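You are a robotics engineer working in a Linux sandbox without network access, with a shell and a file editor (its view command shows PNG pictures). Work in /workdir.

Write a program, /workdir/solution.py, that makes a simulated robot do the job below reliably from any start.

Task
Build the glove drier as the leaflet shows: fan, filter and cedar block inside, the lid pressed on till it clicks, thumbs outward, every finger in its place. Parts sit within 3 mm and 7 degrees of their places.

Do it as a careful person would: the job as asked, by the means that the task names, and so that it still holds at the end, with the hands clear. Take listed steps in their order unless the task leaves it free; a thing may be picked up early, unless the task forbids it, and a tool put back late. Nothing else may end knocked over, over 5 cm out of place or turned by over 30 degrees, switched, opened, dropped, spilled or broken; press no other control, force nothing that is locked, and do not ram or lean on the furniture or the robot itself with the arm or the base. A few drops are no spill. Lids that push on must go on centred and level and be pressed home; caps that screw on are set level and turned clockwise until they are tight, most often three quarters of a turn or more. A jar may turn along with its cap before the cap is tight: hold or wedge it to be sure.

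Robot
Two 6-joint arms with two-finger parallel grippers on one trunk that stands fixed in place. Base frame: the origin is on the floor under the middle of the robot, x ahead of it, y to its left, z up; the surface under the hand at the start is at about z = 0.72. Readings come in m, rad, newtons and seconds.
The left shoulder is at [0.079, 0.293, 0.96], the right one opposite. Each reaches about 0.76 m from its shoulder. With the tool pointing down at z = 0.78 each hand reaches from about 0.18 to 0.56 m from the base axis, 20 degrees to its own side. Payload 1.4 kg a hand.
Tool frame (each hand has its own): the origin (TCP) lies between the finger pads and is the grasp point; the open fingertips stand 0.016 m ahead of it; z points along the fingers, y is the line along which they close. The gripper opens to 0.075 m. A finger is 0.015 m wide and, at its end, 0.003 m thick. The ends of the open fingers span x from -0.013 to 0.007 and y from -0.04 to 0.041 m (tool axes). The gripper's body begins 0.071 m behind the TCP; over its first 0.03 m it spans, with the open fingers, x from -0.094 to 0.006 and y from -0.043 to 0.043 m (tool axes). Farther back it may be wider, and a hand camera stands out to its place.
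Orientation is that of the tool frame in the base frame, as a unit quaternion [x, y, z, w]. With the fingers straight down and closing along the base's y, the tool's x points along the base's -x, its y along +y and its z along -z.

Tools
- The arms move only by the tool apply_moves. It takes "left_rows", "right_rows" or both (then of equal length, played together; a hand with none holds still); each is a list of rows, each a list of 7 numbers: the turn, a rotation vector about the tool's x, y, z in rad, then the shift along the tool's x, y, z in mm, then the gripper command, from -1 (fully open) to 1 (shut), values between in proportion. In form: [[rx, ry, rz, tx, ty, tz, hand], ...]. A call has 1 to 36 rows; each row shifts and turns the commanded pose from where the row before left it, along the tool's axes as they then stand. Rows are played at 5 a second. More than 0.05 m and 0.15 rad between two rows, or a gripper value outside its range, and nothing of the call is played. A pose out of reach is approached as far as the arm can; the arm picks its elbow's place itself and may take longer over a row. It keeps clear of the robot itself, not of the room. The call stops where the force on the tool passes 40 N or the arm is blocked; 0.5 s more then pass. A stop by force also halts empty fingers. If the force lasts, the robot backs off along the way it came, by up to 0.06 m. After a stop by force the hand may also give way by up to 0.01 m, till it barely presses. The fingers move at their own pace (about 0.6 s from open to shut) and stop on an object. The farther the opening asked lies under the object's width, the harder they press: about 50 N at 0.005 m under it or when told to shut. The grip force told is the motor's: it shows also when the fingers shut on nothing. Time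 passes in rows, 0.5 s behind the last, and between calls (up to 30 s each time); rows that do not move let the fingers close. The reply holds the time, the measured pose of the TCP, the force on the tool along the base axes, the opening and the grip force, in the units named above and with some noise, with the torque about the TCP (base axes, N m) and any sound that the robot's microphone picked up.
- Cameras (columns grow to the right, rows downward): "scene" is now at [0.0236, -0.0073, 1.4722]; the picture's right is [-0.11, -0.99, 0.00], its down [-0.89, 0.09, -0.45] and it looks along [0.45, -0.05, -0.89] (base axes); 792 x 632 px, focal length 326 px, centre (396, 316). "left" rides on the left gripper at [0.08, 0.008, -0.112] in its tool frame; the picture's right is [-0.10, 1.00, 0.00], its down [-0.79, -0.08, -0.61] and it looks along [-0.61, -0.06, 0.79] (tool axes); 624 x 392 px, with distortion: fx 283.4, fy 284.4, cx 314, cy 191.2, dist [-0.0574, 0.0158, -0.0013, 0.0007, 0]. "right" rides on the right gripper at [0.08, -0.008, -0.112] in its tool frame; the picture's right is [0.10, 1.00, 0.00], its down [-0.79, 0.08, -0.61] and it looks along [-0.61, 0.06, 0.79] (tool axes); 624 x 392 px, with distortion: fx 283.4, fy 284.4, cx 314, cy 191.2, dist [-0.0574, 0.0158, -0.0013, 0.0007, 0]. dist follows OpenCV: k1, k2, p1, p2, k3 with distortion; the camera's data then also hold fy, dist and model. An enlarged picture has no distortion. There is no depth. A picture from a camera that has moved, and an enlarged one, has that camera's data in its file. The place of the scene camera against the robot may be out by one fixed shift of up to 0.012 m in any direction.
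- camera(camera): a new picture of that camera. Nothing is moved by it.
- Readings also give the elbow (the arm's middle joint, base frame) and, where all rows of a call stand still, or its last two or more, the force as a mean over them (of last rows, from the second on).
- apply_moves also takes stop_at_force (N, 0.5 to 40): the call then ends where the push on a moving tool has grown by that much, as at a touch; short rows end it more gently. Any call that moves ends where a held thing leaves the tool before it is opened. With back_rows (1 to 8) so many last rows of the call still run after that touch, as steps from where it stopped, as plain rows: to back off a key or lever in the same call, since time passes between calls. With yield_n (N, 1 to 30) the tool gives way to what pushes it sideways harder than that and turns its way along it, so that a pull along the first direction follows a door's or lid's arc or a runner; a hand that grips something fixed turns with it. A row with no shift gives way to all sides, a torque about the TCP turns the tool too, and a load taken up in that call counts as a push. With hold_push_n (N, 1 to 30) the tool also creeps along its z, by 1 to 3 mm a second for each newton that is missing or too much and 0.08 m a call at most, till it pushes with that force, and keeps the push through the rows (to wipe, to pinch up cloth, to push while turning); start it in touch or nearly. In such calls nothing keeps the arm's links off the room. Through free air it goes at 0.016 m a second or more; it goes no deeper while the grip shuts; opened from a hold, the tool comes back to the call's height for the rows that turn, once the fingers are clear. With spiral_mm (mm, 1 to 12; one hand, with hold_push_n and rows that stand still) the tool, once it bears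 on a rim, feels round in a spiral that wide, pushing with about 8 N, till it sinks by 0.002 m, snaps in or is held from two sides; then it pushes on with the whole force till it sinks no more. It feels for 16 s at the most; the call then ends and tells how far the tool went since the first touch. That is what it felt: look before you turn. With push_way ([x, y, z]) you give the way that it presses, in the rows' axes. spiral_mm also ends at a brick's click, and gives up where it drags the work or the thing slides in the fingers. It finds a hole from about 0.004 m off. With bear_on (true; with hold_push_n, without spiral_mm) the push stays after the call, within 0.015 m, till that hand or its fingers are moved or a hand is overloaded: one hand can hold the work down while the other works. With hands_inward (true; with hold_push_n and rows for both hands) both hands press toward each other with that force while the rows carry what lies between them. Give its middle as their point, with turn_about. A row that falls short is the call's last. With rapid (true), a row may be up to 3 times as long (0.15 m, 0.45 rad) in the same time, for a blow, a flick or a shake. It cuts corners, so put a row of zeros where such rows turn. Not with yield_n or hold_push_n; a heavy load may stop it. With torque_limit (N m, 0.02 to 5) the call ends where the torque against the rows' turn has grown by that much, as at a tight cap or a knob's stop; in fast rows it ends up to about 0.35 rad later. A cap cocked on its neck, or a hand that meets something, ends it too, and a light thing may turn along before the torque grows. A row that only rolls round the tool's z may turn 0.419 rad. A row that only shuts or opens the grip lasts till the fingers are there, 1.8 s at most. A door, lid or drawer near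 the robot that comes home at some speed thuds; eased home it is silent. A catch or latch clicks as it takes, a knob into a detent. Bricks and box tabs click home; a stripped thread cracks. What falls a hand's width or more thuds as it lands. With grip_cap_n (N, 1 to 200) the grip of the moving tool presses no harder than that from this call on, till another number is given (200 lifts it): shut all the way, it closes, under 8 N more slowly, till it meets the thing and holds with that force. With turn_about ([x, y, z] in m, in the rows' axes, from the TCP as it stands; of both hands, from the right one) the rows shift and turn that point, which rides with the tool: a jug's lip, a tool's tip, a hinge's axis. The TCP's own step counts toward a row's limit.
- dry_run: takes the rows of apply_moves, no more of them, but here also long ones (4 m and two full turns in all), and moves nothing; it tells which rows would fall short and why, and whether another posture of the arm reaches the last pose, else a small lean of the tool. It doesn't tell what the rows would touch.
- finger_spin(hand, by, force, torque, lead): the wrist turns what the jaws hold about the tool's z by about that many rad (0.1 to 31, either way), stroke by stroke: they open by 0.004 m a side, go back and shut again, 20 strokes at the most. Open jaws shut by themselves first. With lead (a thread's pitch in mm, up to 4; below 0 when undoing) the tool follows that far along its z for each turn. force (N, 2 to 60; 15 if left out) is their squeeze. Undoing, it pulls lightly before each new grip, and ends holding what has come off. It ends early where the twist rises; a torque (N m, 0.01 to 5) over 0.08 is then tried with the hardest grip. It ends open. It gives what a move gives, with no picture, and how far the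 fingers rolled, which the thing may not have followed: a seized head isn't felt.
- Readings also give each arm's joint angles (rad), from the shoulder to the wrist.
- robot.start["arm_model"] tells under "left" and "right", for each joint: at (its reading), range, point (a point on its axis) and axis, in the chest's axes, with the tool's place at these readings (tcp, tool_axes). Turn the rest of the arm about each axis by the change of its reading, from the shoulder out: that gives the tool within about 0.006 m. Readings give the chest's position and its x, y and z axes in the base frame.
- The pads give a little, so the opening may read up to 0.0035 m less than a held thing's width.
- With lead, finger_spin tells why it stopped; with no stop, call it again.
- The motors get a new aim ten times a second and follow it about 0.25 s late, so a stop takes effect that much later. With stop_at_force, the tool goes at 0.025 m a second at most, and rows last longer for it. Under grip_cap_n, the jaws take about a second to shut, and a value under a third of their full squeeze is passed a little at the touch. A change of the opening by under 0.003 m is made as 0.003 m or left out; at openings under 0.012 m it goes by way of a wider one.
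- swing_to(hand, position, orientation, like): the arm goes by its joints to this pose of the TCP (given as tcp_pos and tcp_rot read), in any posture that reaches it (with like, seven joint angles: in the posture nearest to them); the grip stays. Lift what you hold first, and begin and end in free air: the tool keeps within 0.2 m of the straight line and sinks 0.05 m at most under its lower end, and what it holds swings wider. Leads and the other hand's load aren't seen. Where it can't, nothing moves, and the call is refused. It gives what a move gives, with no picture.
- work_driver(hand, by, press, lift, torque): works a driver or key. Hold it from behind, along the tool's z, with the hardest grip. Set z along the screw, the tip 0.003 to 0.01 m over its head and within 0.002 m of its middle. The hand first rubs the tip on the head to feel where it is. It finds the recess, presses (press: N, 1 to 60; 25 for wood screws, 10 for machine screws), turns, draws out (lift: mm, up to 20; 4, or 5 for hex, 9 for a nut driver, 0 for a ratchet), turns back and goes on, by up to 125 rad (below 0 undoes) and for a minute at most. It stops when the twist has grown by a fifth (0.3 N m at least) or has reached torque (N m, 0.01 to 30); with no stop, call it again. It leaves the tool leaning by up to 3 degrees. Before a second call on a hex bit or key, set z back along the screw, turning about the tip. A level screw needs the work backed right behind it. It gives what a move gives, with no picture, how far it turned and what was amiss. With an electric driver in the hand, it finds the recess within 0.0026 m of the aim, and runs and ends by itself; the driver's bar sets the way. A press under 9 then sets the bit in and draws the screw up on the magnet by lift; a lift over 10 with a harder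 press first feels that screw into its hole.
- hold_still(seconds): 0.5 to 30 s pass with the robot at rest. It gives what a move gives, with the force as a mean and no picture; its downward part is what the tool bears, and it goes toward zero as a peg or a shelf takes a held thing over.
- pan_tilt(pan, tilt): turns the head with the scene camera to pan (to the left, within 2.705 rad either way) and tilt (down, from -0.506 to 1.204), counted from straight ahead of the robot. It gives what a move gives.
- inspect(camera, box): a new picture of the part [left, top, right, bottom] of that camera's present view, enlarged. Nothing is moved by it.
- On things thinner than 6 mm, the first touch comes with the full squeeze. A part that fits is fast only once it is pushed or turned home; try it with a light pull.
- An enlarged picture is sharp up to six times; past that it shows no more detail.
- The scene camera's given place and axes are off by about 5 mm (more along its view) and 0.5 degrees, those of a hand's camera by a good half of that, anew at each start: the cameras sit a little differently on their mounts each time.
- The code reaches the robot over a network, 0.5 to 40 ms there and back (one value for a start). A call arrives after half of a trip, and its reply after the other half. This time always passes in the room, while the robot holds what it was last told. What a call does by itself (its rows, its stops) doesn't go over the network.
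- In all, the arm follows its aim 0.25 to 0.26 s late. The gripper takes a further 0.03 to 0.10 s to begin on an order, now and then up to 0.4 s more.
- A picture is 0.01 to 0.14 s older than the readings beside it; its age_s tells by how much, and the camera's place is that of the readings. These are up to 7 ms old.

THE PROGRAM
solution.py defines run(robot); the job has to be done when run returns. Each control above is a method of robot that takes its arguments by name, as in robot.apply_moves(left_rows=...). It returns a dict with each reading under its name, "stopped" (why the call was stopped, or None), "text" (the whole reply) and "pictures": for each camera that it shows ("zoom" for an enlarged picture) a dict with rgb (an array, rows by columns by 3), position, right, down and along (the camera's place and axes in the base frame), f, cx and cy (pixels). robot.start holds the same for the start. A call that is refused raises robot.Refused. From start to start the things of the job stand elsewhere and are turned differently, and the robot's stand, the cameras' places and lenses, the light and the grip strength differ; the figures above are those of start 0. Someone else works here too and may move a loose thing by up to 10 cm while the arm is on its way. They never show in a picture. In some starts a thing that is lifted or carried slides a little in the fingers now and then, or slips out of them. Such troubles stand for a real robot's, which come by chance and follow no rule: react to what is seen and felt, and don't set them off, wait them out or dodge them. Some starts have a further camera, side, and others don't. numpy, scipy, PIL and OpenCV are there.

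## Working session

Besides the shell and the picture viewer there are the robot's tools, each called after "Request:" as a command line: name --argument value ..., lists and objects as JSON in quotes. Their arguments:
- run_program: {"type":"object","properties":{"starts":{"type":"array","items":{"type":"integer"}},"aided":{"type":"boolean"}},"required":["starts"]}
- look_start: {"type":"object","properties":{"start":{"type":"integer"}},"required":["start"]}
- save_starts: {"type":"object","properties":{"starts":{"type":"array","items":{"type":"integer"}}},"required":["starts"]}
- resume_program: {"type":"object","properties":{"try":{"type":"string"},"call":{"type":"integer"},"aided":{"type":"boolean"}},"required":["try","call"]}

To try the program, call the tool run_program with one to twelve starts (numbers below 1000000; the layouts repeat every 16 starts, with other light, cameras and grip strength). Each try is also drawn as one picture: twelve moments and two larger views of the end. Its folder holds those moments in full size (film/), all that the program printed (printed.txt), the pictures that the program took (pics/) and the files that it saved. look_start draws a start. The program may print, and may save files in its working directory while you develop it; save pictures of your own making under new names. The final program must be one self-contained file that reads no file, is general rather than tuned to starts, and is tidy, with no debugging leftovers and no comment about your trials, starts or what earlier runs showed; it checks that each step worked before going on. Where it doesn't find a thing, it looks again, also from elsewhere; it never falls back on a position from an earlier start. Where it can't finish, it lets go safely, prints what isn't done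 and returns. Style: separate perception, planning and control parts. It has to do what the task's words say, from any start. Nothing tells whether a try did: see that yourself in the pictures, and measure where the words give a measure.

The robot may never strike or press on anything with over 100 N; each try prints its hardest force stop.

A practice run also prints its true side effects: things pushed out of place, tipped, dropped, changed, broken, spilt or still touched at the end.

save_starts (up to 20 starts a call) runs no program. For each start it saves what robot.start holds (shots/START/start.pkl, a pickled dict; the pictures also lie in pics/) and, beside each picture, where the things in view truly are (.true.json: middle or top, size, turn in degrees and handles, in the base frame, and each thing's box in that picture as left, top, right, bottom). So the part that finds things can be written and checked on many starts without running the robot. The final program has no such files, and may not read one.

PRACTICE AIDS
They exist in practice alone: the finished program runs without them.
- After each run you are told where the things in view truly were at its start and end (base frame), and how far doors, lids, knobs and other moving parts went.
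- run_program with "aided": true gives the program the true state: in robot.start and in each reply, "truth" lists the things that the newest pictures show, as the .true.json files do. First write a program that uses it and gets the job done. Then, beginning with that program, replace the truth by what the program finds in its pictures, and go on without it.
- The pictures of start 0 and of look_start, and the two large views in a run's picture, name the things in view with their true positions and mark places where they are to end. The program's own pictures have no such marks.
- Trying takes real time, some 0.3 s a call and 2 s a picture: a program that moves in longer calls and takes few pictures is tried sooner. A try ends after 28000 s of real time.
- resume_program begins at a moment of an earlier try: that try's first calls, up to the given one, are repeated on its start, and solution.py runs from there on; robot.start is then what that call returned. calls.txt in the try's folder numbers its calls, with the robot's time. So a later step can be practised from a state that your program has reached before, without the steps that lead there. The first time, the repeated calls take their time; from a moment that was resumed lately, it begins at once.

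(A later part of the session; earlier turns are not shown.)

```bash
cd /workdir; cat src/a_geometry.py src/b_models.py
```

```text
import itertools

import cv2
import numpy as np
from scipy.optimize import least_squares
from scipy.spatial import ConvexHull, HalfspaceIntersection
from scipy.spatial.transform import Rotation

MM = 1e-3
DEG = np.pi / 180
X, Y, Z = np.eye(3)


class Trouble(Exception):
    """A step did not work out; the message says what was seen or felt."""


def note(*what):
    """Progress report."""
    print(*what)


# ======================================================================================
# Geometry: rigid poses and convex solids
# ======================================================================================

def norm(v):
    return np.sqrt((np.asarray(v, float) ** 2).sum(-1))


def unit(v):
    return np.asarray(v, float) / np.maximum(norm(v), 1e-12)[..., None]


def rot(vector):
    return cv2.Rodrigues(np.asarray(vector, float))[0]


def rotvec(R):
    return Rotation.from_matrix(R).as_rotvec()


def pose(R=None, p=(0, 0, 0)):
    T = np.eye(4)
    T[:3, 3] = p
    if R is not None:
        T[:3, :3] = R
    return T


def shift(x, y, z):
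    return pose(None, (x, y, z))


def turn(axis, angle):
    return pose(rot(np.asarray(axis) * angle))


def inv(T):
    return pose(T[:3, :3].T, -T[:3, :3].T @ T[:3, 3])


def rigid(T):
    """T with the rounding errors taken out of its rotation."""
    R = T[:3, :3]
    return pose(1.5 * R - .5 * R @ R.T @ R, T[:3, 3])


def carry(T, points):
    return np.asarray(points) @ T[:3, :3].T + T[:3, 3]


def moved(T, by):
    """T shifted along the axes of its parent frame."""
    return pose(T[:3, :3], T[:3, 3] + by)


def twisted(T, x):
    """T shifted by x[:3] and turned by x[3:], both in its own axes."""
    return T @ pose(rot(x[3:]), x[:3])


def twist(A, B):
    """The inverse of twisted: what takes A to B."""
    D = inv(A) @ B
    return np.r_[D[:3, 3], rotvec(D[:3, :3])]


def blend(A, B, t):
    return twisted(A, twist(A, B) * t)


def angle_between(a, b):
    return np.arccos(np.clip(unit(a) @ unit(b), -1, 1))


def aligning(a, b):
    """The least rotation that takes direction a to direction b."""
    axis = np.cross(a, b)
    if norm(axis) < 1e-9:
        axis = np.cross(a, X if abs(unit(a)[0]) < .9 else Y)
    return rot(unit(axis) * angle_between(a, b))


def yaw_of(T):
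    return np.arctan2(T[1, 0] - T[0, 1], T[0, 0] + T[1, 1])


def hull_faces(points):
    """Planes (normal, offset) of the convex hull, and its edges as (start, end, face, face)."""
    hull = ConvexHull(points)
    planes, face_of = [], []
    for equation in hull.equations:
        same = np.flatnonzero(np.abs(np.reshape(planes, (-1, 4)) - equation).max(1) < 1e-6)
        face_of.append(same[0] if len(same) else len(planes))
        if not len(same):
            planes.append(equation)
    edges = [(*points[np.delete(hull.simplices[i], k)], face_of[i], face_of[j])
             for i, around in enumerate(hull.neighbors) for k, j in enumerate(around)
             if i < j and face_of[i] != face_of[j]]
    return np.array(planes), edges


class Solid:
    """The convex hull of points given in mm, with edges rounded by `radius` mm.

    `traced` solids lend their edges to pose fitting; `paint` is a flat mark with no bulk.
    """

    def __init__(self, points, colour, radius=0., traced=True, paint=False):
        points = np.array(points, float) * MM
        self.colour, self.radius, self.traced, self.paint = np.array(colour, float), radius * MM, traced, paint
        self.planes, self.edges = hull_faces(points)
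        self.corners = points[ConvexHull(points).vertices]
        self.normals = self.planes[:, :3]
        if radius:
            core = HalfspaceIntersection(self.planes + [0, 0, 0, self.radius], self.corners.mean(0))
            planes, self.edges = hull_faces(np.unique(core.intersections.round(10), axis=0))
            self.normals = planes[:, :3]


def box(x, y, z):
    """Corners of a box; a single number stands for a range from minus to plus that."""
    return np.array(list(itertools.product(*[(-r, r) if np.isscalar(r) else r for r in (x, y, z)])), float)


def lathe(profile, at=(0, 0), sides=24):
    """Points of a body turned about a vertical axis, from (radius, height) pairs."""
    angles = (np.arange(sides) + .5) * 2 * np.pi / sides
    grow = 2 / (1 + np.cos(np.pi / sides))
    return np.array([(at[0] + r * grow * np.cos(a), at[1] + r * grow * np.sin(a), z)
                     for r, z in profile for a in angles])


def slab(outline, x):
    """Points of an outline in (y, z), drawn out along x."""
    return np.array([(side, y, z) for side in ((-x, x) if np.isscalar(x) else x) for y, z in outline], float)


class Shape:
    """A union of convex solids, with points along its edges and over its skin."""

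    def __init__(self, solids, step=1.5 * MM):
        self.solids = solids
        self.bulk = [s for s in solids if not s.paint]
        self.planes = np.vstack([s.planes for s in solids])
        self.starts = np.cumsum([0] + [len(s.planes) for s in solids[:-1]])
        self.owner = np.repeat(np.arange(len(solids)), [len(s.planes) for s in solids])
        self.colours = np.array([s.colour for s in solids])
        self.corners = np.vstack([s.corners for s in solids])
        self.low, self.high = self.corners.min(0), self.corners.max(0)
        self.centre = (self.low + self.high) / 2
        self.reach = norm(self.corners - self.centre).max()
        self._sample_edges(step)
        self._skins = {}

    def _sample_edges(self, step):
        rows = [np.zeros((0, 14))]
        for index, solid in enumerate(self.solids):
            for a, b, f, g in solid.edges if solid.traced else ():
                length = norm(b - a)
                count = int(np.clip(round(length / step), 1, 120))
                if length > .2 * MM:
                    along = a + (b - a) * (np.arange(count)[:, None] + .5) / count
                    rest = np.r_[(b - a) / length, solid.normals[f], solid.normals[g], solid.radius, index]
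                    rows.append(np.c_[along, np.tile(rest, (count, 1))])
        rows = np.vstack(rows)
        points, normals, radius, index = rows[:, :3], rows[:, 6:12].reshape(-1, 2, 3), rows[:, 12], rows[:, 13].astype(int)
        bare = np.zeros((len(rows), 2), bool)
        for k in (0, 1):
            inward = -unit(normals[:, 1 - k] - normals[:, k] * (normals[:, 0] * normals[:, 1]).sum(1)[:, None])
            depth = self.depths(points + normals[:, k] * (radius[:, None] + .05 * MM) + inward * .2 * MM)
            depth[np.arange(len(rows)), index] = 1
            depth[:, [s.paint for s in self.solids]] = 1
            bare[:, k] = depth.min(1) > 0
        keep = bare.any(1)
        self.edge_points, self.edge_ways, self.edge_normals = points[keep], rows[keep, 3:6], normals[keep]
        self.edge_radius, self.edge_solid, self.edge_bare = radius[keep], index[keep], bare[keep]

    def depths(self, points):
        """For each point and solid, a lower bound of the distance (negative inside)."""
        return np.maximum.reduceat(points @ self.planes[:, :3].T + self.planes[:, 3], self.starts, axis=1)

    def distance(self, points):
        return self.depths(points).min(1)

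    def cast(self, origin, ways, skip):
        """Where rays first meet a solid other than `skip`: distance, solid and face normal."""
        height = (self.planes[:, :3] @ origin + self.planes[:, 3]).astype(np.float32)
        slope = (ways @ self.planes[:, :3].T).astype(np.float32)
        with np.errstate(divide="ignore", invalid="ignore"):
            t = -height / slope
        entry = np.where(slope < 0, t, np.float32(-9))
        enter = np.maximum.reduceat(entry, self.starts, axis=1)
        leave = np.minimum.reduceat(np.where(slope < 0, np.float32(9), t), self.starts, axis=1)
        enter[~((enter < leave) & (enter > 0)) | (skip[:, None] == np.arange(len(self.solids)))] = np.inf
        solid = enter.argmin(1)
        face = np.where(self.owner == solid[:, None], entry, -np.inf).argmax(1)
        return enter.min(1), solid, self.planes[face, :3]

    def skin(self, spacing):
        """Points about `spacing` apart that cover the surface, corners included."""
        if spacing not in self._skins:
            points = []
            for solid in self.bulk:
                for a, b, c in solid.corners[ConvexHull(solid.corners).simplices]:
                    n = int(np.ceil(max(norm(b - a), norm(c - a), norm(c - b)) / spacing * 1.5))
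                    i, j = np.triu_indices(n + 1)
                    points.append(a + np.outer(i / n, b - a) + np.outer(1 - j / n, c - a))
            points = np.vstack(points)
            points = points[self.distance(points) > -.3 * MM]
            points = points[np.argsort(-norm(points - self.centre))]
            self._skins[spacing] = points[np.unique(np.floor(points / spacing), axis=0, return_index=True)[1]]
        return self._skins[spacing]


class Frame:
    """A pose that hangs from a parent frame; with a shape, it is a body of the scene."""

    def __init__(self, local=None, parent=None, shape=None, name=""):
        self.local = np.eye(4) if local is None else local
        self.parent, self.shape, self.name = parent, shape, name

    @property
    def T(self):
        return self.local if self.parent is None else self.parent.T @ self.local

    @T.setter
    def T(self, T):
        self.local = rigid(T if self.parent is None else inv(self.parent.T) @ T)

    @property
    def middle(self):
        return carry(self.T, self.shape.centre)

    def hang_from(self, parent):
        T = self.T
        self.parent = parent
        self.T = T

    def hangs_from(self, other):
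        return self is other or (self.parent is not None and self.parent.hangs_from(other))

    def copy(self):
        """A free-standing snapshot of this frame."""
        return Frame(self.T, None, self.shape, self.name)
# ======================================================================================
# Models: the parts, their surroundings and the gripper (sizes in mm)
# ======================================================================================

WHITE, GREY, BLACK = (228, 228, 226), (175, 175, 178), (46, 46, 48)
WOOD, FELT = (212, 180, 122), (62, 100, 72)
MAT_THICKNESS = 9 * MM
OPEN = 75 * MM


def peg(radius, low, high, at=(0, 0)):
    return lathe([(radius, low), (radius, high - 1), (radius - 1, high)], at, 16)


def spigot(x, y, low, high, at=(0, 0)):
    return np.r_[box(x, y, (low, high - 1.2)), box(x - 1.2, y - 1.2, (high - 1.2, high))] + (*at, 0)


def mat_shape():
    solids = [Solid(box((-230.3, 110), 440.3, (-9, -.1)), WOOD), Solid(box((-226.2, 105.8), 436.2, (-1, 0)), FELT)]
    for side in (1, -1):
        solids += [Solid(peg(4, 0, 10, (55, side * y)), WOOD) for y in range(195, 400, 50)]
        solids.append(Solid(spigot(8.6, 14.6, 0, 12.2, (-45, side * 300)), WOOD))
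    solids += [Solid(box((-165, -125), (y - 3, y + 3), (0, 8.2)), WOOD) for y in (-362.4, -378)]
    return Shape(solids, 3 * MM)


def base_shape():
    solids = [Solid(box(51, 136, (0, 8)), WHITE, traced=False), Solid(lathe([(19, 8), (19, 12.2)], sides=32), BLACK),
              Solid(peg(2.6, 12.2, 34.3), (120, 120, 120))]
    for s in (1, -1):
        solids += [Solid(box((s * 50.8, s * 55), 140, (0, 46)), WHITE, .6),
                   Solid(box(55, (s * 135.8, s * 140), (0, 46)), WHITE, .6),
                   Solid(box(18.5, (88 + s * 25.6, 88 + s * 28.5), (8, 16)), WHITE)]
        for t in (1, -1):
            solids += [Solid(box((t * 15.6, t * 18.5), (88 + s * 12.2, 88 + s * 25.6), (8, 16)), WHITE),
                       Solid(box((t * 43, t * 50.8), (-80 + s * 4.3, -80 + s * 8.5), (8, 35.3)), WHITE)]
    return Shape(solids, 2 * MM)


def lid_shape():
    solids = [Solid(box(55, 140, (0, 4)), GREY, .6), Solid(box(50.5, 135.5, (-7, 0)), GREY, traced=False),
              Solid(lathe([(14, 4), (14, 22.4), (12.2, 24.2)], sides=32), WHITE)]
    for y in (72, -72):
        solids += [Solid(spigot(9, 15, 4, 22, (0, y)), (150, 150, 153)),
                   Solid(box(4.9, (y - 10.9, y + 10.9), (21, 22.05)), BLACK, paint=True)]
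    return Shape(solids, 2 * MM)


def wrist_shape():
    return Shape([Solid(box(15, 22, (0, 40.2)), BLACK, 4.7), Solid(spigot(9, 15, 40.2, 58), (66, 66, 68))])


def palm_shape():
    foot = box(14, 21.8, (0, 5.4))
    solids = [Solid(np.r_[foot, box(14, 48, (31, 61))], WHITE, .6),
              Solid(np.r_[foot, box(14, (21.8, 75.2), (29.7, 37))], WHITE, .6),
              Solid(peg(4.4, 37, 54, (0, 64.2)), WHITE)]
    return Shape(solids + [Solid(peg(4.4, 61, 78, (0, y)), WHITE) for y in (-36, -12, 12, 36)])


def filter_shape():
    mesh = [Solid(box(46.9, (s * 3, s * 4.05), (3.6, 26.4)), (205, 205, 208), paint=True) for s in (1, -1)]
    return Shape([Solid(box(50.5, 4, (0, 30)), (45, 125, 200), .5)] + mesh)


def tube_shape(radius, height, colour):
    dome = [(radius * np.cos(a), height - radius * (1 - np.sin(a))) for a in np.radians([0, 18, 36, 54, 72, 86])]
    return Shape([Solid(lathe([(radius, 0)] + dome), colour)])


def finger_shape(side):
    """A finger in the tool's axes, with its pad at y = 0."""
    def cut(z, back, front, inner, outer):
        return box((back, front), (side * inner, side * outer), (z, z))

    tip, waist, root = cut(15.4, -5.7, 6.5, 0, 2.8), cut(-12, -29, 7.4, .8, 7.1), cut(-54, -62, 8.8, 2.7, 23)
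    heel = np.r_[root, cut(-66, -90, 8, 2.7, 24), cut(-49, -90, -62, 2.7, 22), cut(-38, -60, -50, 2.7, 17)]
    return Shape([Solid(np.r_[tip, waist], BLACK), Solid(np.r_[waist, root], BLACK), Solid(heel, BLACK, traced=False)], MM)


def block(x, y, z, colour=BLACK):
    """A box that only hides things or stands in the way."""
    return Shape([Solid(box(x, y, z), colour, traced=False)])


FINGERS = [finger_shape(1), finger_shape(-1)]
GRIPPER = Shape([Solid(points, BLACK, traced=False) for points in (
    box((-94, 8), 45, (-92, -66)), lathe([(31, -170), (31, -92)], (-44, 0), 12),
    np.r_[box((66, 104), 28, (-140, -96)), box((-20, 0), 20, (-135, -110))])])


class Grasp:
    """Where the tool stands in a part's axes, how wide the part is there and what speaks against it."""

    def __init__(self, T, width, cost):
        self.T, self.width, self.cost = T, width, cost


def grasps_across(axis, width, spots, angles, cost=0., down=-Z):
    """Grasps that close along `axis`, coming in at the given angles from the direction `down`."""
    grasps = []
    for spot, angle, sign in itertools.product(spots, angles, (1, -1)):
        y, z = axis * sign, rot(axis * angle * DEG) @ down
        grasps.append(Grasp(pose(np.c_[np.cross(y, z), y, z], np.array(spot) * MM), width * MM, cost))
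    return grasps


def leans(most, step=7.5):
    return np.arange(-most, most + 1, step)


class Kind:
    """A sort of part.

    `order` turns about its z leave it as it was. It can rest with any of `ups` pointing upward.
    Over the last `sinks` mm it is guided into its seat, where it takes `push` newtons to go home.
    """

    def __init__(self, name, shape, hue, order, ups, grasps=(), sinks=0, push=0, squeeze=200):
        self.name, self.shape, self.hue, self.ups, self.grasps = name, shape, hue, ups, grasps
        self.sinks, self.push, self.squeeze = sinks * MM, push, squeeze
        self.round = order > 4
        self.symmetries = np.array([turn(Z, 2 * np.pi * k / order) for k in range(order)])

    def off_rest(self, up):
        """The angle between a direction in the part's axes and the nearest that is upward when it rests."""
        if self.round:
            up = np.array([norm(up[:2]), 0, up[2]])
        return min(angle_between(up, sign * rest) for rest in self.ups for sign in (1, -1))

    def resting(self, up, yaw, place):
        """The pose with `up` upward, in which the part's middle is over `place` and it rests at that height."""
        R = rot(Z * yaw) @ aligning(up, Z)
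        low = (self.shape.corners @ R.T)[:, 2].min()
        return pose(R, np.r_[place[:2] - (R @ self.shape.centre)[:2], place[2] - low])


def tube_kind(name, radius, height, hue, colour):
    grasps = [grasp for depth, cost in ((radius + 10, 0), (radius + 5, .4))
              for grasp in grasps_across(Y, 2 * radius, [(0, 0, height - depth)], np.arange(0, 91, 7.5), cost)]
    return Kind(name, tube_shape(radius, height, colour), hue, 24, [Z, X], grasps, 17, 28)


BASE = Kind("base", base_shape(), "white", 1, [Z])
CEDAR = Kind("cedar block", Shape([Solid(box(15, 25, (0, 24)), (180, 88, 55), 1.2)]), "red", 2, [Z, X, Y],
             grasps_across(X, 30, [(0, 0, 20)], leans(67.5)) + grasps_across(Y, 50, [(0, 0, 25.5)], leans(67.5), .3),
             8, 8)
FILTER = Kind("filter", filter_shape(), "blue", 2, [Z, Y, X],
              grasps_across(Y, 8, [(0, 0, 26)], leans(60))
              + grasps_across(Y, 8, [(30, 0, 23)], np.arange(30, 61, 7.5), 1)
              + grasps_across(Z, 30, [(25, 0, 15)], leans(60, 15), 1, -X)
              + grasps_across(Z, 30, [(25, 12, 15), (25, -12, 15)], leans(60, 15), 1, -X),
              38, 8, 20)
FAN = Kind("fan", Shape([Solid(lathe([(28, 0), (28, 24)], sides=48), BLACK)]), "black", 24, [Z, X],
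           grasps_across(Y, 56, [(0, 0, 20)], np.arange(0, 68, 7.5)), 22, 8, 25)
LID = Kind("lid", lid_shape(), "grey", 2, [Z],
           [grasp for k in range(12) for grasp in grasps_across(rot(Z * k * 15 * DEG) @ Y, 28, [(0, 0, 22.5)], leans(30))],
           7, 30)
WRIST_TUBE = Kind("wrist tube", wrist_shape(), "black", 2, [Z, X, Y],
                  grasps_across(X, 30, [(0, 0, 32)], leans(67.5)) + grasps_across(Y, 44, [(0, 0, 32)], leans(67.5), .1),
                  18, 28)
PALM = Kind("palm", palm_shape(), "white", 1, [Z, X, -X],
            grasps_across(X, 28, [(0, 0, 53)], leans(67.5)) + grasps_across(Y, 32.8, [(0, 0, 79)], leans(60), 1.5),
            18, 28)
THUMB = tube_kind("thumb", 9, 48, "orange", (235, 120, 40))
LITTLE = tube_kind("little finger", 7.5, 50, "yellow", (232, 200, 50))
MEDIUM = tube_kind("medium finger", 8, 64, "teal", (35, 160, 160))
LONG = tube_kind("long finger", 8, 75, "purple", (125, 70, 175))


class Part(Frame):
    def __init__(self, kind, T):
        super().__init__(T, None, kind.shape, kind.name)
        self.kind = kind

    def keep_spin(self, before):
        """Take back a round part's turn about its own axis since it stood at `before`: no picture tells it."""
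        if self.kind.round:
            self.local = pose(aligning(before[:3, 2], self.local[:3, 2]) @ before[:3, :3], self.local[:3, 3])


class Seat:
    """A place in the drier for one part of a kind, given in the axes of the part that holds it."""

    def __init__(self, name, kind, holder=None, at=(0, 0, 0), yaw=0):
        self.name, self.kind, self.holder = name, kind, holder
        self.local = pose(rot(Z * yaw), np.array(at) * MM)
        self.part = None

    @property
    def T(self):
        return self.holder.part.T @ self.local


def leaflet_steps():
    """The base's seat, and the other seats in the leaflet's order; a hand's fingers go in shortest first."""
    base = Seat("base", BASE)
    lid = Seat("lid", LID, base, (0, 0, 46))
    steps = [Seat("cedar block", CEDAR, base, (0, 88, 8)), Seat("filter", FILTER, base, (0, -80, 8)),
             Seat("fan", FAN, base, (0, 0, 12.2)), lid]
    wrists = {"left": Seat("left wrist tube", WRIST_TUBE, lid, (0, 72, 4)),
              "right": Seat("right wrist tube", WRIST_TUBE, lid, (0, -72, 4), np.pi)}
    palms = {side: Seat(f"{side} palm", PALM, wrist, (0, 0, 40.2)) for side, wrist in wrists.items()}
    fingers = [("thumb", THUMB, 64.2, 37), ("little finger", LITTLE, -36, 61), ("ring finger", MEDIUM, -12, 61),
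               ("index finger", MEDIUM, 36, 61), ("middle finger", LONG, 12, 61)]
    steps += [*wrists.values(), *palms.values()]
    steps += [Seat(f"{side} {name}", kind, palm, (0, y, z)) for side, palm in palms.items() for name, kind, y, z in fingers]
    return base, steps
```

```bash
cd /workdir; cat src/d_fitting.py src/e1_world.py
```

```text
# ======================================================================================
# Perception: fitting the models to the edges in pictures
# ======================================================================================

class View:
    """A picture without distortion and the frame of the camera that took it."""

    def __init__(self, image, f, centre, frame):
        self.image, self.f, self.centre, self.frame = image, f, np.array(centre, float), frame
        self.size = np.array(image.shape[1::-1])
        self._blurred = {}

    @staticmethod
    def mount(picture):
        """The camera's pose as the robot reports it."""
        axes = np.array([picture["right"], picture["down"], picture["along"]], float).T
        return pose(Rotation.from_matrix(axes).as_matrix(), picture["position"])

    @classmethod
    def of(cls, picture, frame):
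        return cls(picture["rgb"], picture["f"], (picture["cx"] - .5, picture["cy"] - .5), frame)

    def project(self, points):
        local = carry(inv(self.frame.T), points)
        return self.f * local[..., :2] / np.maximum(local[..., 2:], 1e-3) + self.centre

    def rays(self, pixels):
        flat = (np.asarray(pixels, float) - self.centre) / self.f
        return unit(np.concatenate([flat, np.ones(flat.shape[:-1] + (1,))], -1)) @ self.frame.T[:3, :3].T

    def at_height(self, pixels, z):
        ways, origin = self.rays(pixels), self.frame.T[:3, 3]
        return origin + ways * (z - origin[2]) / ways[..., 2:]

    def shows(self, pixels, margin=3):
        return ((pixels > margin) & (pixels < self.size - 1 - margin)).all(-1)

    def box_round(self, points, margin, most_zoom):
        """A part of the picture, of the same proportions, that holds the points."""
        pixels = np.clip(self.project(points), 0, self.size)
        low, high = pixels.min(0) - margin, pixels.max(0) + margin
        size = np.round(self.size * np.clip(((high - low) / self.size).max(), 1 / most_zoom, 1))
        corner = np.round(np.clip((low + high - size) / 2, 0, self.size - size))
        return [*corner, *(corner + size)]

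    def shrunk(self, k):
        w, h = self.size // k
        small = cv2.resize(self.image[:h * k, :w * k], (w, h), interpolation=cv2.INTER_AREA)
        return View(small, self.f / k, (self.centre + .5) / k - .5, self.frame)

    def cropped(self, points, margin):
        pixels = self.project(points)
        low = np.clip(pixels.min(0) - margin, 0, self.size - 8).astype(int)
        high = np.clip(pixels.max(0) + margin, low + 8, self.size).astype(int)
        return View(self.image[low[1]:high[1], low[0]:high[0]], self.f, self.centre - low, self.frame)

    def colours(self, pixels, blur=.8):
        """Colours at an array (rows, columns, 2) of pixels."""
        if blur not in self._blurred:
            self._blurred[blur] = cv2.GaussianBlur(self.image.astype(np.float32), (0, 0), blur)
        return cv2.remap(self._blurred[blur], pixels.astype(np.float32), None, cv2.INTER_LINEAR,
                         borderMode=cv2.BORDER_REPLICATE)


def shaded(colours, normals):
    """Light comes from above: faces look the darker the less they face up."""
    return colours * (.66 + .34 * np.maximum(normals[:, 2:], -.5))


def cast_rays(origin, ways, scene, own=None, own_solid=None):
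    """Distance, expected colour and index of the first body that each ray meets."""
    distance, colour, which = np.full(len(ways), np.inf), np.full((len(ways), 3), 170.), np.full(len(ways), -1)
    for index, body in enumerate(scene):
        T, shape = body.T, body.shape
        to_middle = carry(T, shape.centre) - origin
        near = np.flatnonzero(to_middle @ to_middle - np.maximum(ways @ to_middle, 0) ** 2 < shape.reach ** 2)
        if len(near):
            skip = np.full(len(near), -1) if own is None else np.where(own[near] == index, own_solid[near], -1)
            t, solid, normal = shape.cast((origin - T[:3, 3]) @ T[:3, :3], ways[near] @ T[:3, :3], skip)
            first = t < distance[near]
            distance[near[first]], which[near[first]] = t[first], index
            colour[near[first]] = shaded(shape.colours[solid[first]], normal[first] @ T[:3, :3].T)
    return distance, colour, which


class Outline:
    """The edge points of some bodies that a view should show, with the change of colour across each."""

    def __init__(self, view, bodies, scene, most=260):
        self.view, self.bodies = view, bodies
        scene = list(bodies) + [b for b in scene if b not in bodies]
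        origin = view.frame.T[:3, 3]
        parts = [self._edges_of(index, body, origin, 2 * most) for index, body in enumerate(bodies)]
        own, solid, local, world, outward, inner, outer, rim = (np.concatenate(c) for c in zip(*parts))
        aim = world + outward * np.where(rim, .3 * MM, 0)[:, None] - origin
        distance, behind, _ = cast_rays(origin, unit(aim), scene, own, solid)
        change = np.where(rim[:, None], behind, outer) - inner
        keep = np.flatnonzero((distance > norm(aim) - 1.6 * MM) & (norm(change) > 18))
        keep = np.concatenate([self._thinned(keep[own[keep] == index], most) for index in range(len(bodies))])
        self.own, self.local = own[keep], local[keep]
        self.trust = np.where(rim & (distance < norm(aim) + 2 * MM), .25, 1.)[keep]   # shadows blur contact lines
        self.change, self.contrast = unit(change[keep]), norm(change[keep])
        world, outward = world[keep], outward[keep]
        self.normal = unit(view.project(world + outward * .1 * MM) - view.project(world))
        along = unit(view.project(world + np.cross(unit(world - origin), outward) * .1 * MM) - view.project(world))
        self.normal = unit(self.normal - along * (self.normal * along).sum(1)[:, None])
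        self.pixels_per_m = view.f / norm(world - origin)

    @staticmethod
    def _thinned(indices, most):
        return indices if len(indices) <= most else indices[np.linspace(0, len(indices) - 1, most).astype(int)]

    def _edges_of(self, index, body, origin, most):
        shape, T = body.shape, body.T
        R = T[:3, :3]
        to_eye = unit((origin - T[:3, 3]) @ R - shape.edge_points)
        facing = np.einsum("nkc,nc->nk", shape.edge_normals, to_eye) * np.where(shape.edge_bare, 1, 0)
        seen = facing > 1e-6
        sharp = (shape.edge_normals[:, 0] * shape.edge_normals[:, 1]).sum(1) < .8
        plain = shape.edge_radius < 1.6 * MM
        rim = seen[:, 0] != seen[:, 1]
        use = np.flatnonzero(rim | (seen.all(1) & sharp & plain & (facing.min(1) > .12)))
        use = use[self.view.shows(self.view.project(carry(T, shape.edge_points[use])))]
        use = self._thinned(use, 2 * most)
        rim, front = rim[use], facing[use].argmax(1)
        near, far = shape.edge_normals[use, front], shape.edge_normals[use, 1 - front]
        outward = unit(np.cross(shape.edge_ways[use], to_eye[use]))
        outward *= np.sign((outward * (far - near * (near * far).sum(1)[:, None])).sum(1) + 1e-12)[:, None]
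        buried = ~shape.edge_bare[use].all(1)
        bulge = np.where(buried[:, None], near, np.where(rim[:, None], outward, unit(near + far)))
        local = shape.edge_points[use] + bulge * shape.edge_radius[use, None]
        colour = shape.colours[shape.edge_solid[use]]
        return (np.full(len(use), index), shape.edge_solid[use], local, carry(T, local), outward @ R.T,
                shaded(colour, near @ R.T), shaded(colour, far @ R.T), rim)

    def __len__(self):
        return len(self.own)

    def world(self):
        points = np.empty_like(self.local)
        for index, body in enumerate(self.bodies):
            points[self.own == index] = carry(body.T, self.local[self.own == index])
        return points

    def response(self, pixels, span, blur):
        """Strength of the expected colour step at whole-pixel offsets along each normal."""
        offsets = np.arange(-span - 1, span + 2)[None, :, None] * self.normal[:, None]
        along = self.normal[:, None, ::-1] * [1, -1]
        colours = sum(self.view.colours(pixels[:, None] + offsets + along * k, blur) for k in (-1.3, 0, 1.3)) / 3
        level = np.einsum("nkc,nc->nk", colours, self.change)
        return (level[:, 2:] - level[:, :-2]) * (.9 + blur) / self.contrast[:, None]

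    def match(self, spread):
        """For each point, where along its normal the likeliest edge lies, and how clear it is."""
        pixels = self.view.project(self.world())
        span = int(np.ceil(2.2 * spread)) + 2
        strength = self.response(pixels, span, .8)
        before, here, after = strength[:, :-2], strength[:, 1:-1], strength[:, 2:]
        peak = (here >= before) & (here > after) & (here * self.contrast[:, None] > 7) & (here > .1)
        offset = np.arange(1 - span, span) + .5 * (before - after) / np.minimum(before - 2 * here + after, -1e-6)
        merit = np.where(peak, np.minimum(here, .7) * np.exp(-.5 * (offset / spread) ** 2), 0)
        rows, best = np.arange(len(self)), merit.argmax(1)
        found = (merit[rows, best] > 0) & self.view.shows(pixels)
        offset = np.where(found, offset[rows, best], 0)
        clarity = np.where(found, np.minimum(here[rows, best] * self.contrast / 30, 1) * self.trust, 0)
        return (pixels * self.normal).sum(1) + offset, offset, clarity

    def agreement(self, within=1.5):
        """For each body: the share of its points that have an edge close by, and their number."""
        if not len(self):
            return [(0., 0)] * len(self.bodies)
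        _, offset, clarity = self.match(within)
        good = (clarity > 0) & (np.abs(offset) < within)
        weight = np.minimum(self.contrast, 70) * self.trust
        mine = [self.own == index for index in range(len(self.bodies))]
        return [(float((good * weight)[m].sum() / max(weight[m].sum(), 1)), int(m.sum())) for m in mine]

    def scores(self, pixels, blur):
        """How well each of many placements (trials, points, 2) of the points lies on edges."""
        step = self.normal * max(blur, 1)
        across = self.view.colours(pixels + step, blur) - self.view.colours(pixels - step, blur)
        strength = np.einsum("tnc,nc->tn", across, self.change) / np.minimum(self.contrast, 110)
        return (np.clip(strength, -.1, .55) * self.view.shows(pixels)).mean(1)


class Prior:
    """Says that a frame is free to be fitted, and how far it may be from where it is now believed to be.

    `place` and `angle` are standard deviations, as one number or one for each of the given `axes`
    (default: the world's), about the point `pivot` of the frame.
    """

    def __init__(self, frame, place, angle, axes=None, pivot=None):
        self.frame = frame
        pivot = (np.zeros(3) if frame.shape is None else frame.shape.centre) if pivot is None else pivot
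        self.handle = pose(frame.T[:3, :3].T @ (np.eye(3) if axes is None else axes), pivot)
        self.mean = frame.local @ self.handle
        self.sigma = np.maximum(np.r_[np.broadcast_to(place, 3), np.broadcast_to(angle, 3)], 1e-6)
        self.information = np.diag(self.sigma ** -2)

    @classmethod
    def from_covariance(cls, frame, covariance):
        """For a covariance in the frame's own axes, about its origin."""
        prior = cls(frame, *np.sqrt(np.diag(covariance)).reshape(2, 3), frame.T[:3, :3], np.zeros(3))
        prior.information = np.linalg.inv(covariance)
        return prior

    def offset(self):
        return twist(self.mean, self.frame.local @ self.handle)

    def step(self, x):
        self.frame.local = rigid(twisted(self.frame.local @ self.handle, x) @ inv(self.handle))


def edge_jacobian(outline, world, priors):
    """How each edge point moves along its normal, in pixels, as the free frames move."""
    camera = outline.view.frame.T
    local = carry(inv(camera), world)
    pull = np.c_[outline.normal, -(outline.normal * local[:, :2]).sum(1) / local[:, 2]]
    pull = (pull * outline.view.f / local[:, 2:]) @ camera[:3, :3].T
    J = np.zeros((len(world), 6 * len(priors)))
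    for k, prior in enumerate(priors):
        sign = np.array([float(body.hangs_from(prior.frame)) for body in outline.bodies])[outline.own]
        sign = sign - outline.view.frame.hangs_from(prior.frame)
        if sign.any():
            T = prior.frame.T @ prior.handle
            J[:, 6 * k:6 * k + 3] = pull @ T[:3, :3] * sign[:, None]
            J[:, 6 * k + 3:6 * k + 6] = np.cross(world - T[:3, 3], pull) @ T[:3, :3] * sign[:, None]
    return J


def fit(sights, priors, spreads=(6, 3.5, 2, 1.3), most=260):
    """Move the free frames till the models' edges lie on those of the pictures.

    Each sight is (view, bodies to trace, bodies that may hide or back them). Returns the
    covariance of the result, in the priors' coordinates.
    """
    count = 6 * len(priors)
    H = np.eye(count)
    for level, spread in enumerate(spreads):
        if level % 2 == 0 or level == len(spreads) - 1:
            outlines = [o for o in (Outline(*sight, most) for sight in sights) if len(o)]
        for _ in range(2):
            matches = [outline.match(spread) for outline in outlines]
            for _ in range(2):
                H, g = np.zeros((count, count)), np.zeros(count)
                for k, prior in enumerate(priors):
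                    H[6 * k:6 * k + 6, 6 * k:6 * k + 6] = prior.information
                    g[6 * k:6 * k + 6] = -prior.information @ prior.offset()
                for outline, (goal, _, clarity) in zip(outlines, matches):
                    world = outline.world()
                    miss = goal - (outline.view.project(world) * outline.normal).sum(1)
                    crowd = np.maximum(np.bincount(outline.own)[outline.own] / 40, 1)
                    variance = (.35 + .12 * spread) ** 2 + (.1 * MM * outline.pixels_per_m) ** 2
                    weight = clarity / (1 + (miss / (.6 * spread)) ** 2) ** 2 / crowd / variance
                    J = edge_jacobian(outline, world, priors)
                    H += J.T @ (J * weight[:, None])
                    g += J.T @ (miss * weight)
                x = np.linalg.solve(H, g)
                for k, prior in enumerate(priors):
                    prior.step(x[6 * k:6 * k + 6])
    return np.linalg.inv(H)


def search(sights, prior, trials, blur=2.):
    """Try many offsets (rows of six, in the prior's coordinates) of one frame and keep the best."""
    score, points = np.zeros(len(trials)), 0
    T = prior.frame.T @ prior.handle
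    turns = Rotation.from_rotvec(trials[:, 3:]).as_matrix()
    for view, bodies, scene in sights:
        outline = Outline(view, bodies, scene, max(300 // len(bodies), 40))
        if not len(outline):
            continue
        local = carry(inv(T), outline.world())
        points += len(outline)
        for first in range(0, len(trials), 1000):
            some = slice(first, first + 1000)
            if view.frame.hangs_from(prior.frame):
                tried = (local - trials[some, None, :3]) @ turns[some]
            else:
                tried = local @ turns[some].transpose(0, 2, 1) + trials[some, None, :3]
            score[some] += outline.scores(view.project(carry(T, tried)), blur) * len(outline)
    score = score / max(points, 1) - .002 * ((trials / prior.sigma) ** 2).sum(1)
    prior.step(trials[score.argmax()])
    return score.max()


def grid(*ranges):
    """All combinations of six offsets, each given as 0 or as (reach, step)."""
    axes = [np.arange(-round(r[0] / r[1]), round(r[0] / r[1]) + 1) * r[1] if r else [0.] for r in ranges]
    return np.stack(np.meshgrid(*axes), -1).reshape(-1, 6)
# ======================================================================================
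# Perception: what is known of the table, and looks with a hand's camera
# ======================================================================================

class World:
    """Everything on and round the table, in the robot's base frame."""

    def __init__(self):
        self.mat = Frame(shift(.45, 0, .729), None, mat_shape(), "mat")
        self.table = Frame(None, self.mat, block((-272, 600), 596, (-40, -9), WOOD), "table")
        self.fixtures = [Frame(None, None, block((-300, 150), 407, (820, 893)), "the robot's plate")]
        self.fixtures += [Frame(None, self.mat, block((-700, 700), (side * 600, side * 700), (-700, 900), GREY), "wall")
                          for side in (1, -1)]
        self.parts = []

    def bodies(self):
        return [self.mat, self.table] + self.fixtures + self.parts

    def ground(self, point):
        """The height of the mat or the table under a point."""
        local = carry(inv(self.mat.T), point)[:2]
        on_mat = ((local > self.mat.shape.low[:2]) & (local < self.mat.shape.high[:2])).all()
        return self.mat.T[2, 3] - (0 if on_mat else MAT_THICKNESS)

    def lies_flat(self, part):
        up = part.T[2, :3]
        height = carry(part.T, part.shape.corners)[:, 2].min() - self.ground(part.middle)
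        return abs(height) < 1.5 * MM and part.kind.off_rest(up) < 1.5 * DEG

    def loose_prior(self, part, place=3 * MM, angle=4 * DEG):
        if self.lies_flat(part):
            return Prior(part, (place, place, .4 * MM), (.4 * DEG, .4 * DEG, angle))
        return Prior(part, place, angle)


def corners_of(*bodies):
    return np.vstack([carry(body.T, body.shape.corners) for body in bodies])


def locate_eye(arm, views):
    """Fit the camera's place on the gripper to views of the fingers, each given with their opening."""
    sights = []
    for view, width in views:
        fingers = [Frame(shift(0, side * width / 2, 0), arm.tool, shape) for side, shape in zip((1, -1), FINGERS)]
        sights.append((view, fingers, fingers + [arm.body]))
    prior = Prior(arm.eye, 3 * MM, .004, arm.tool.T[:3, :3])
    search(sights, prior, grid((7 * MM, .7 * MM), (7 * MM, .7 * MM), (6 * MM, 1.5 * MM), 0, 0, 0), 1.5)
    fit(sights, [prior], (5, 3, 2, 1.5))


def look(world, arm, focus=None, priors=()):
    """Fit the tool's pose, and the frames of the priors, to what the hand's camera shows.

    With `focus` points, an enlarged picture of them is used too. Returns for each body the
    share of its outline that was found and the number of points tried.
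    """
    wide = arm.picture()
    scene, traced = world.bodies() + arm.hand(), [world.mat] + world.parts
    sights = [(wide, traced, scene)]
    if focus is not None:
        sights.append((arm.picture(focus), traced, scene))
    spins = {prior.frame: prior.frame.local for prior in priors if prior.frame in world.parts}
    tool = Prior.from_covariance(arm.tool, arm.model.covariance())
    doubt = tool.sigma[3:].max() + tool.sigma[:3].max() / .25
    if doubt > .02:
        reach = min(2.5 * doubt, .16)
        search([(wide, [body for body in traced if body is not arm.held], scene)],
               Prior(arm.tool, .01, doubt, arm.eye.T[:3, :3], arm.eye.local[:3, 3]),
               grid(0, 0, 0, (reach, .012), (reach, .012), (reach * .7, .03)), 3.)
        fit(sights[:1], [tool], (6, 6, 5), 100)
    fit(sights[:1], [tool, *priors], (5, 3), 100)
    covariance = fit(sights, [tool, *priors], (5, 3, 2, 1.3), 160)
    for part, before in spins.items():
        part.keep_spin(before)
    found = np.array([Outline(*sight, 160).agreement(1.3 * np.sqrt(sight[0].f / wide.f)) for sight in sights])
    counts = found[..., 1].sum(0)
    shares = found.prod(-1).sum(0) / np.maximum(counts, 1)
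    if shares @ counts > .5 * counts.sum():
        arm.model.learn(arm.tool.T, covariance[:6, :6])
    arm.tool.T = arm.model.pose(arm.q)
    return dict(zip(traced, zip(shares, counts)))
```

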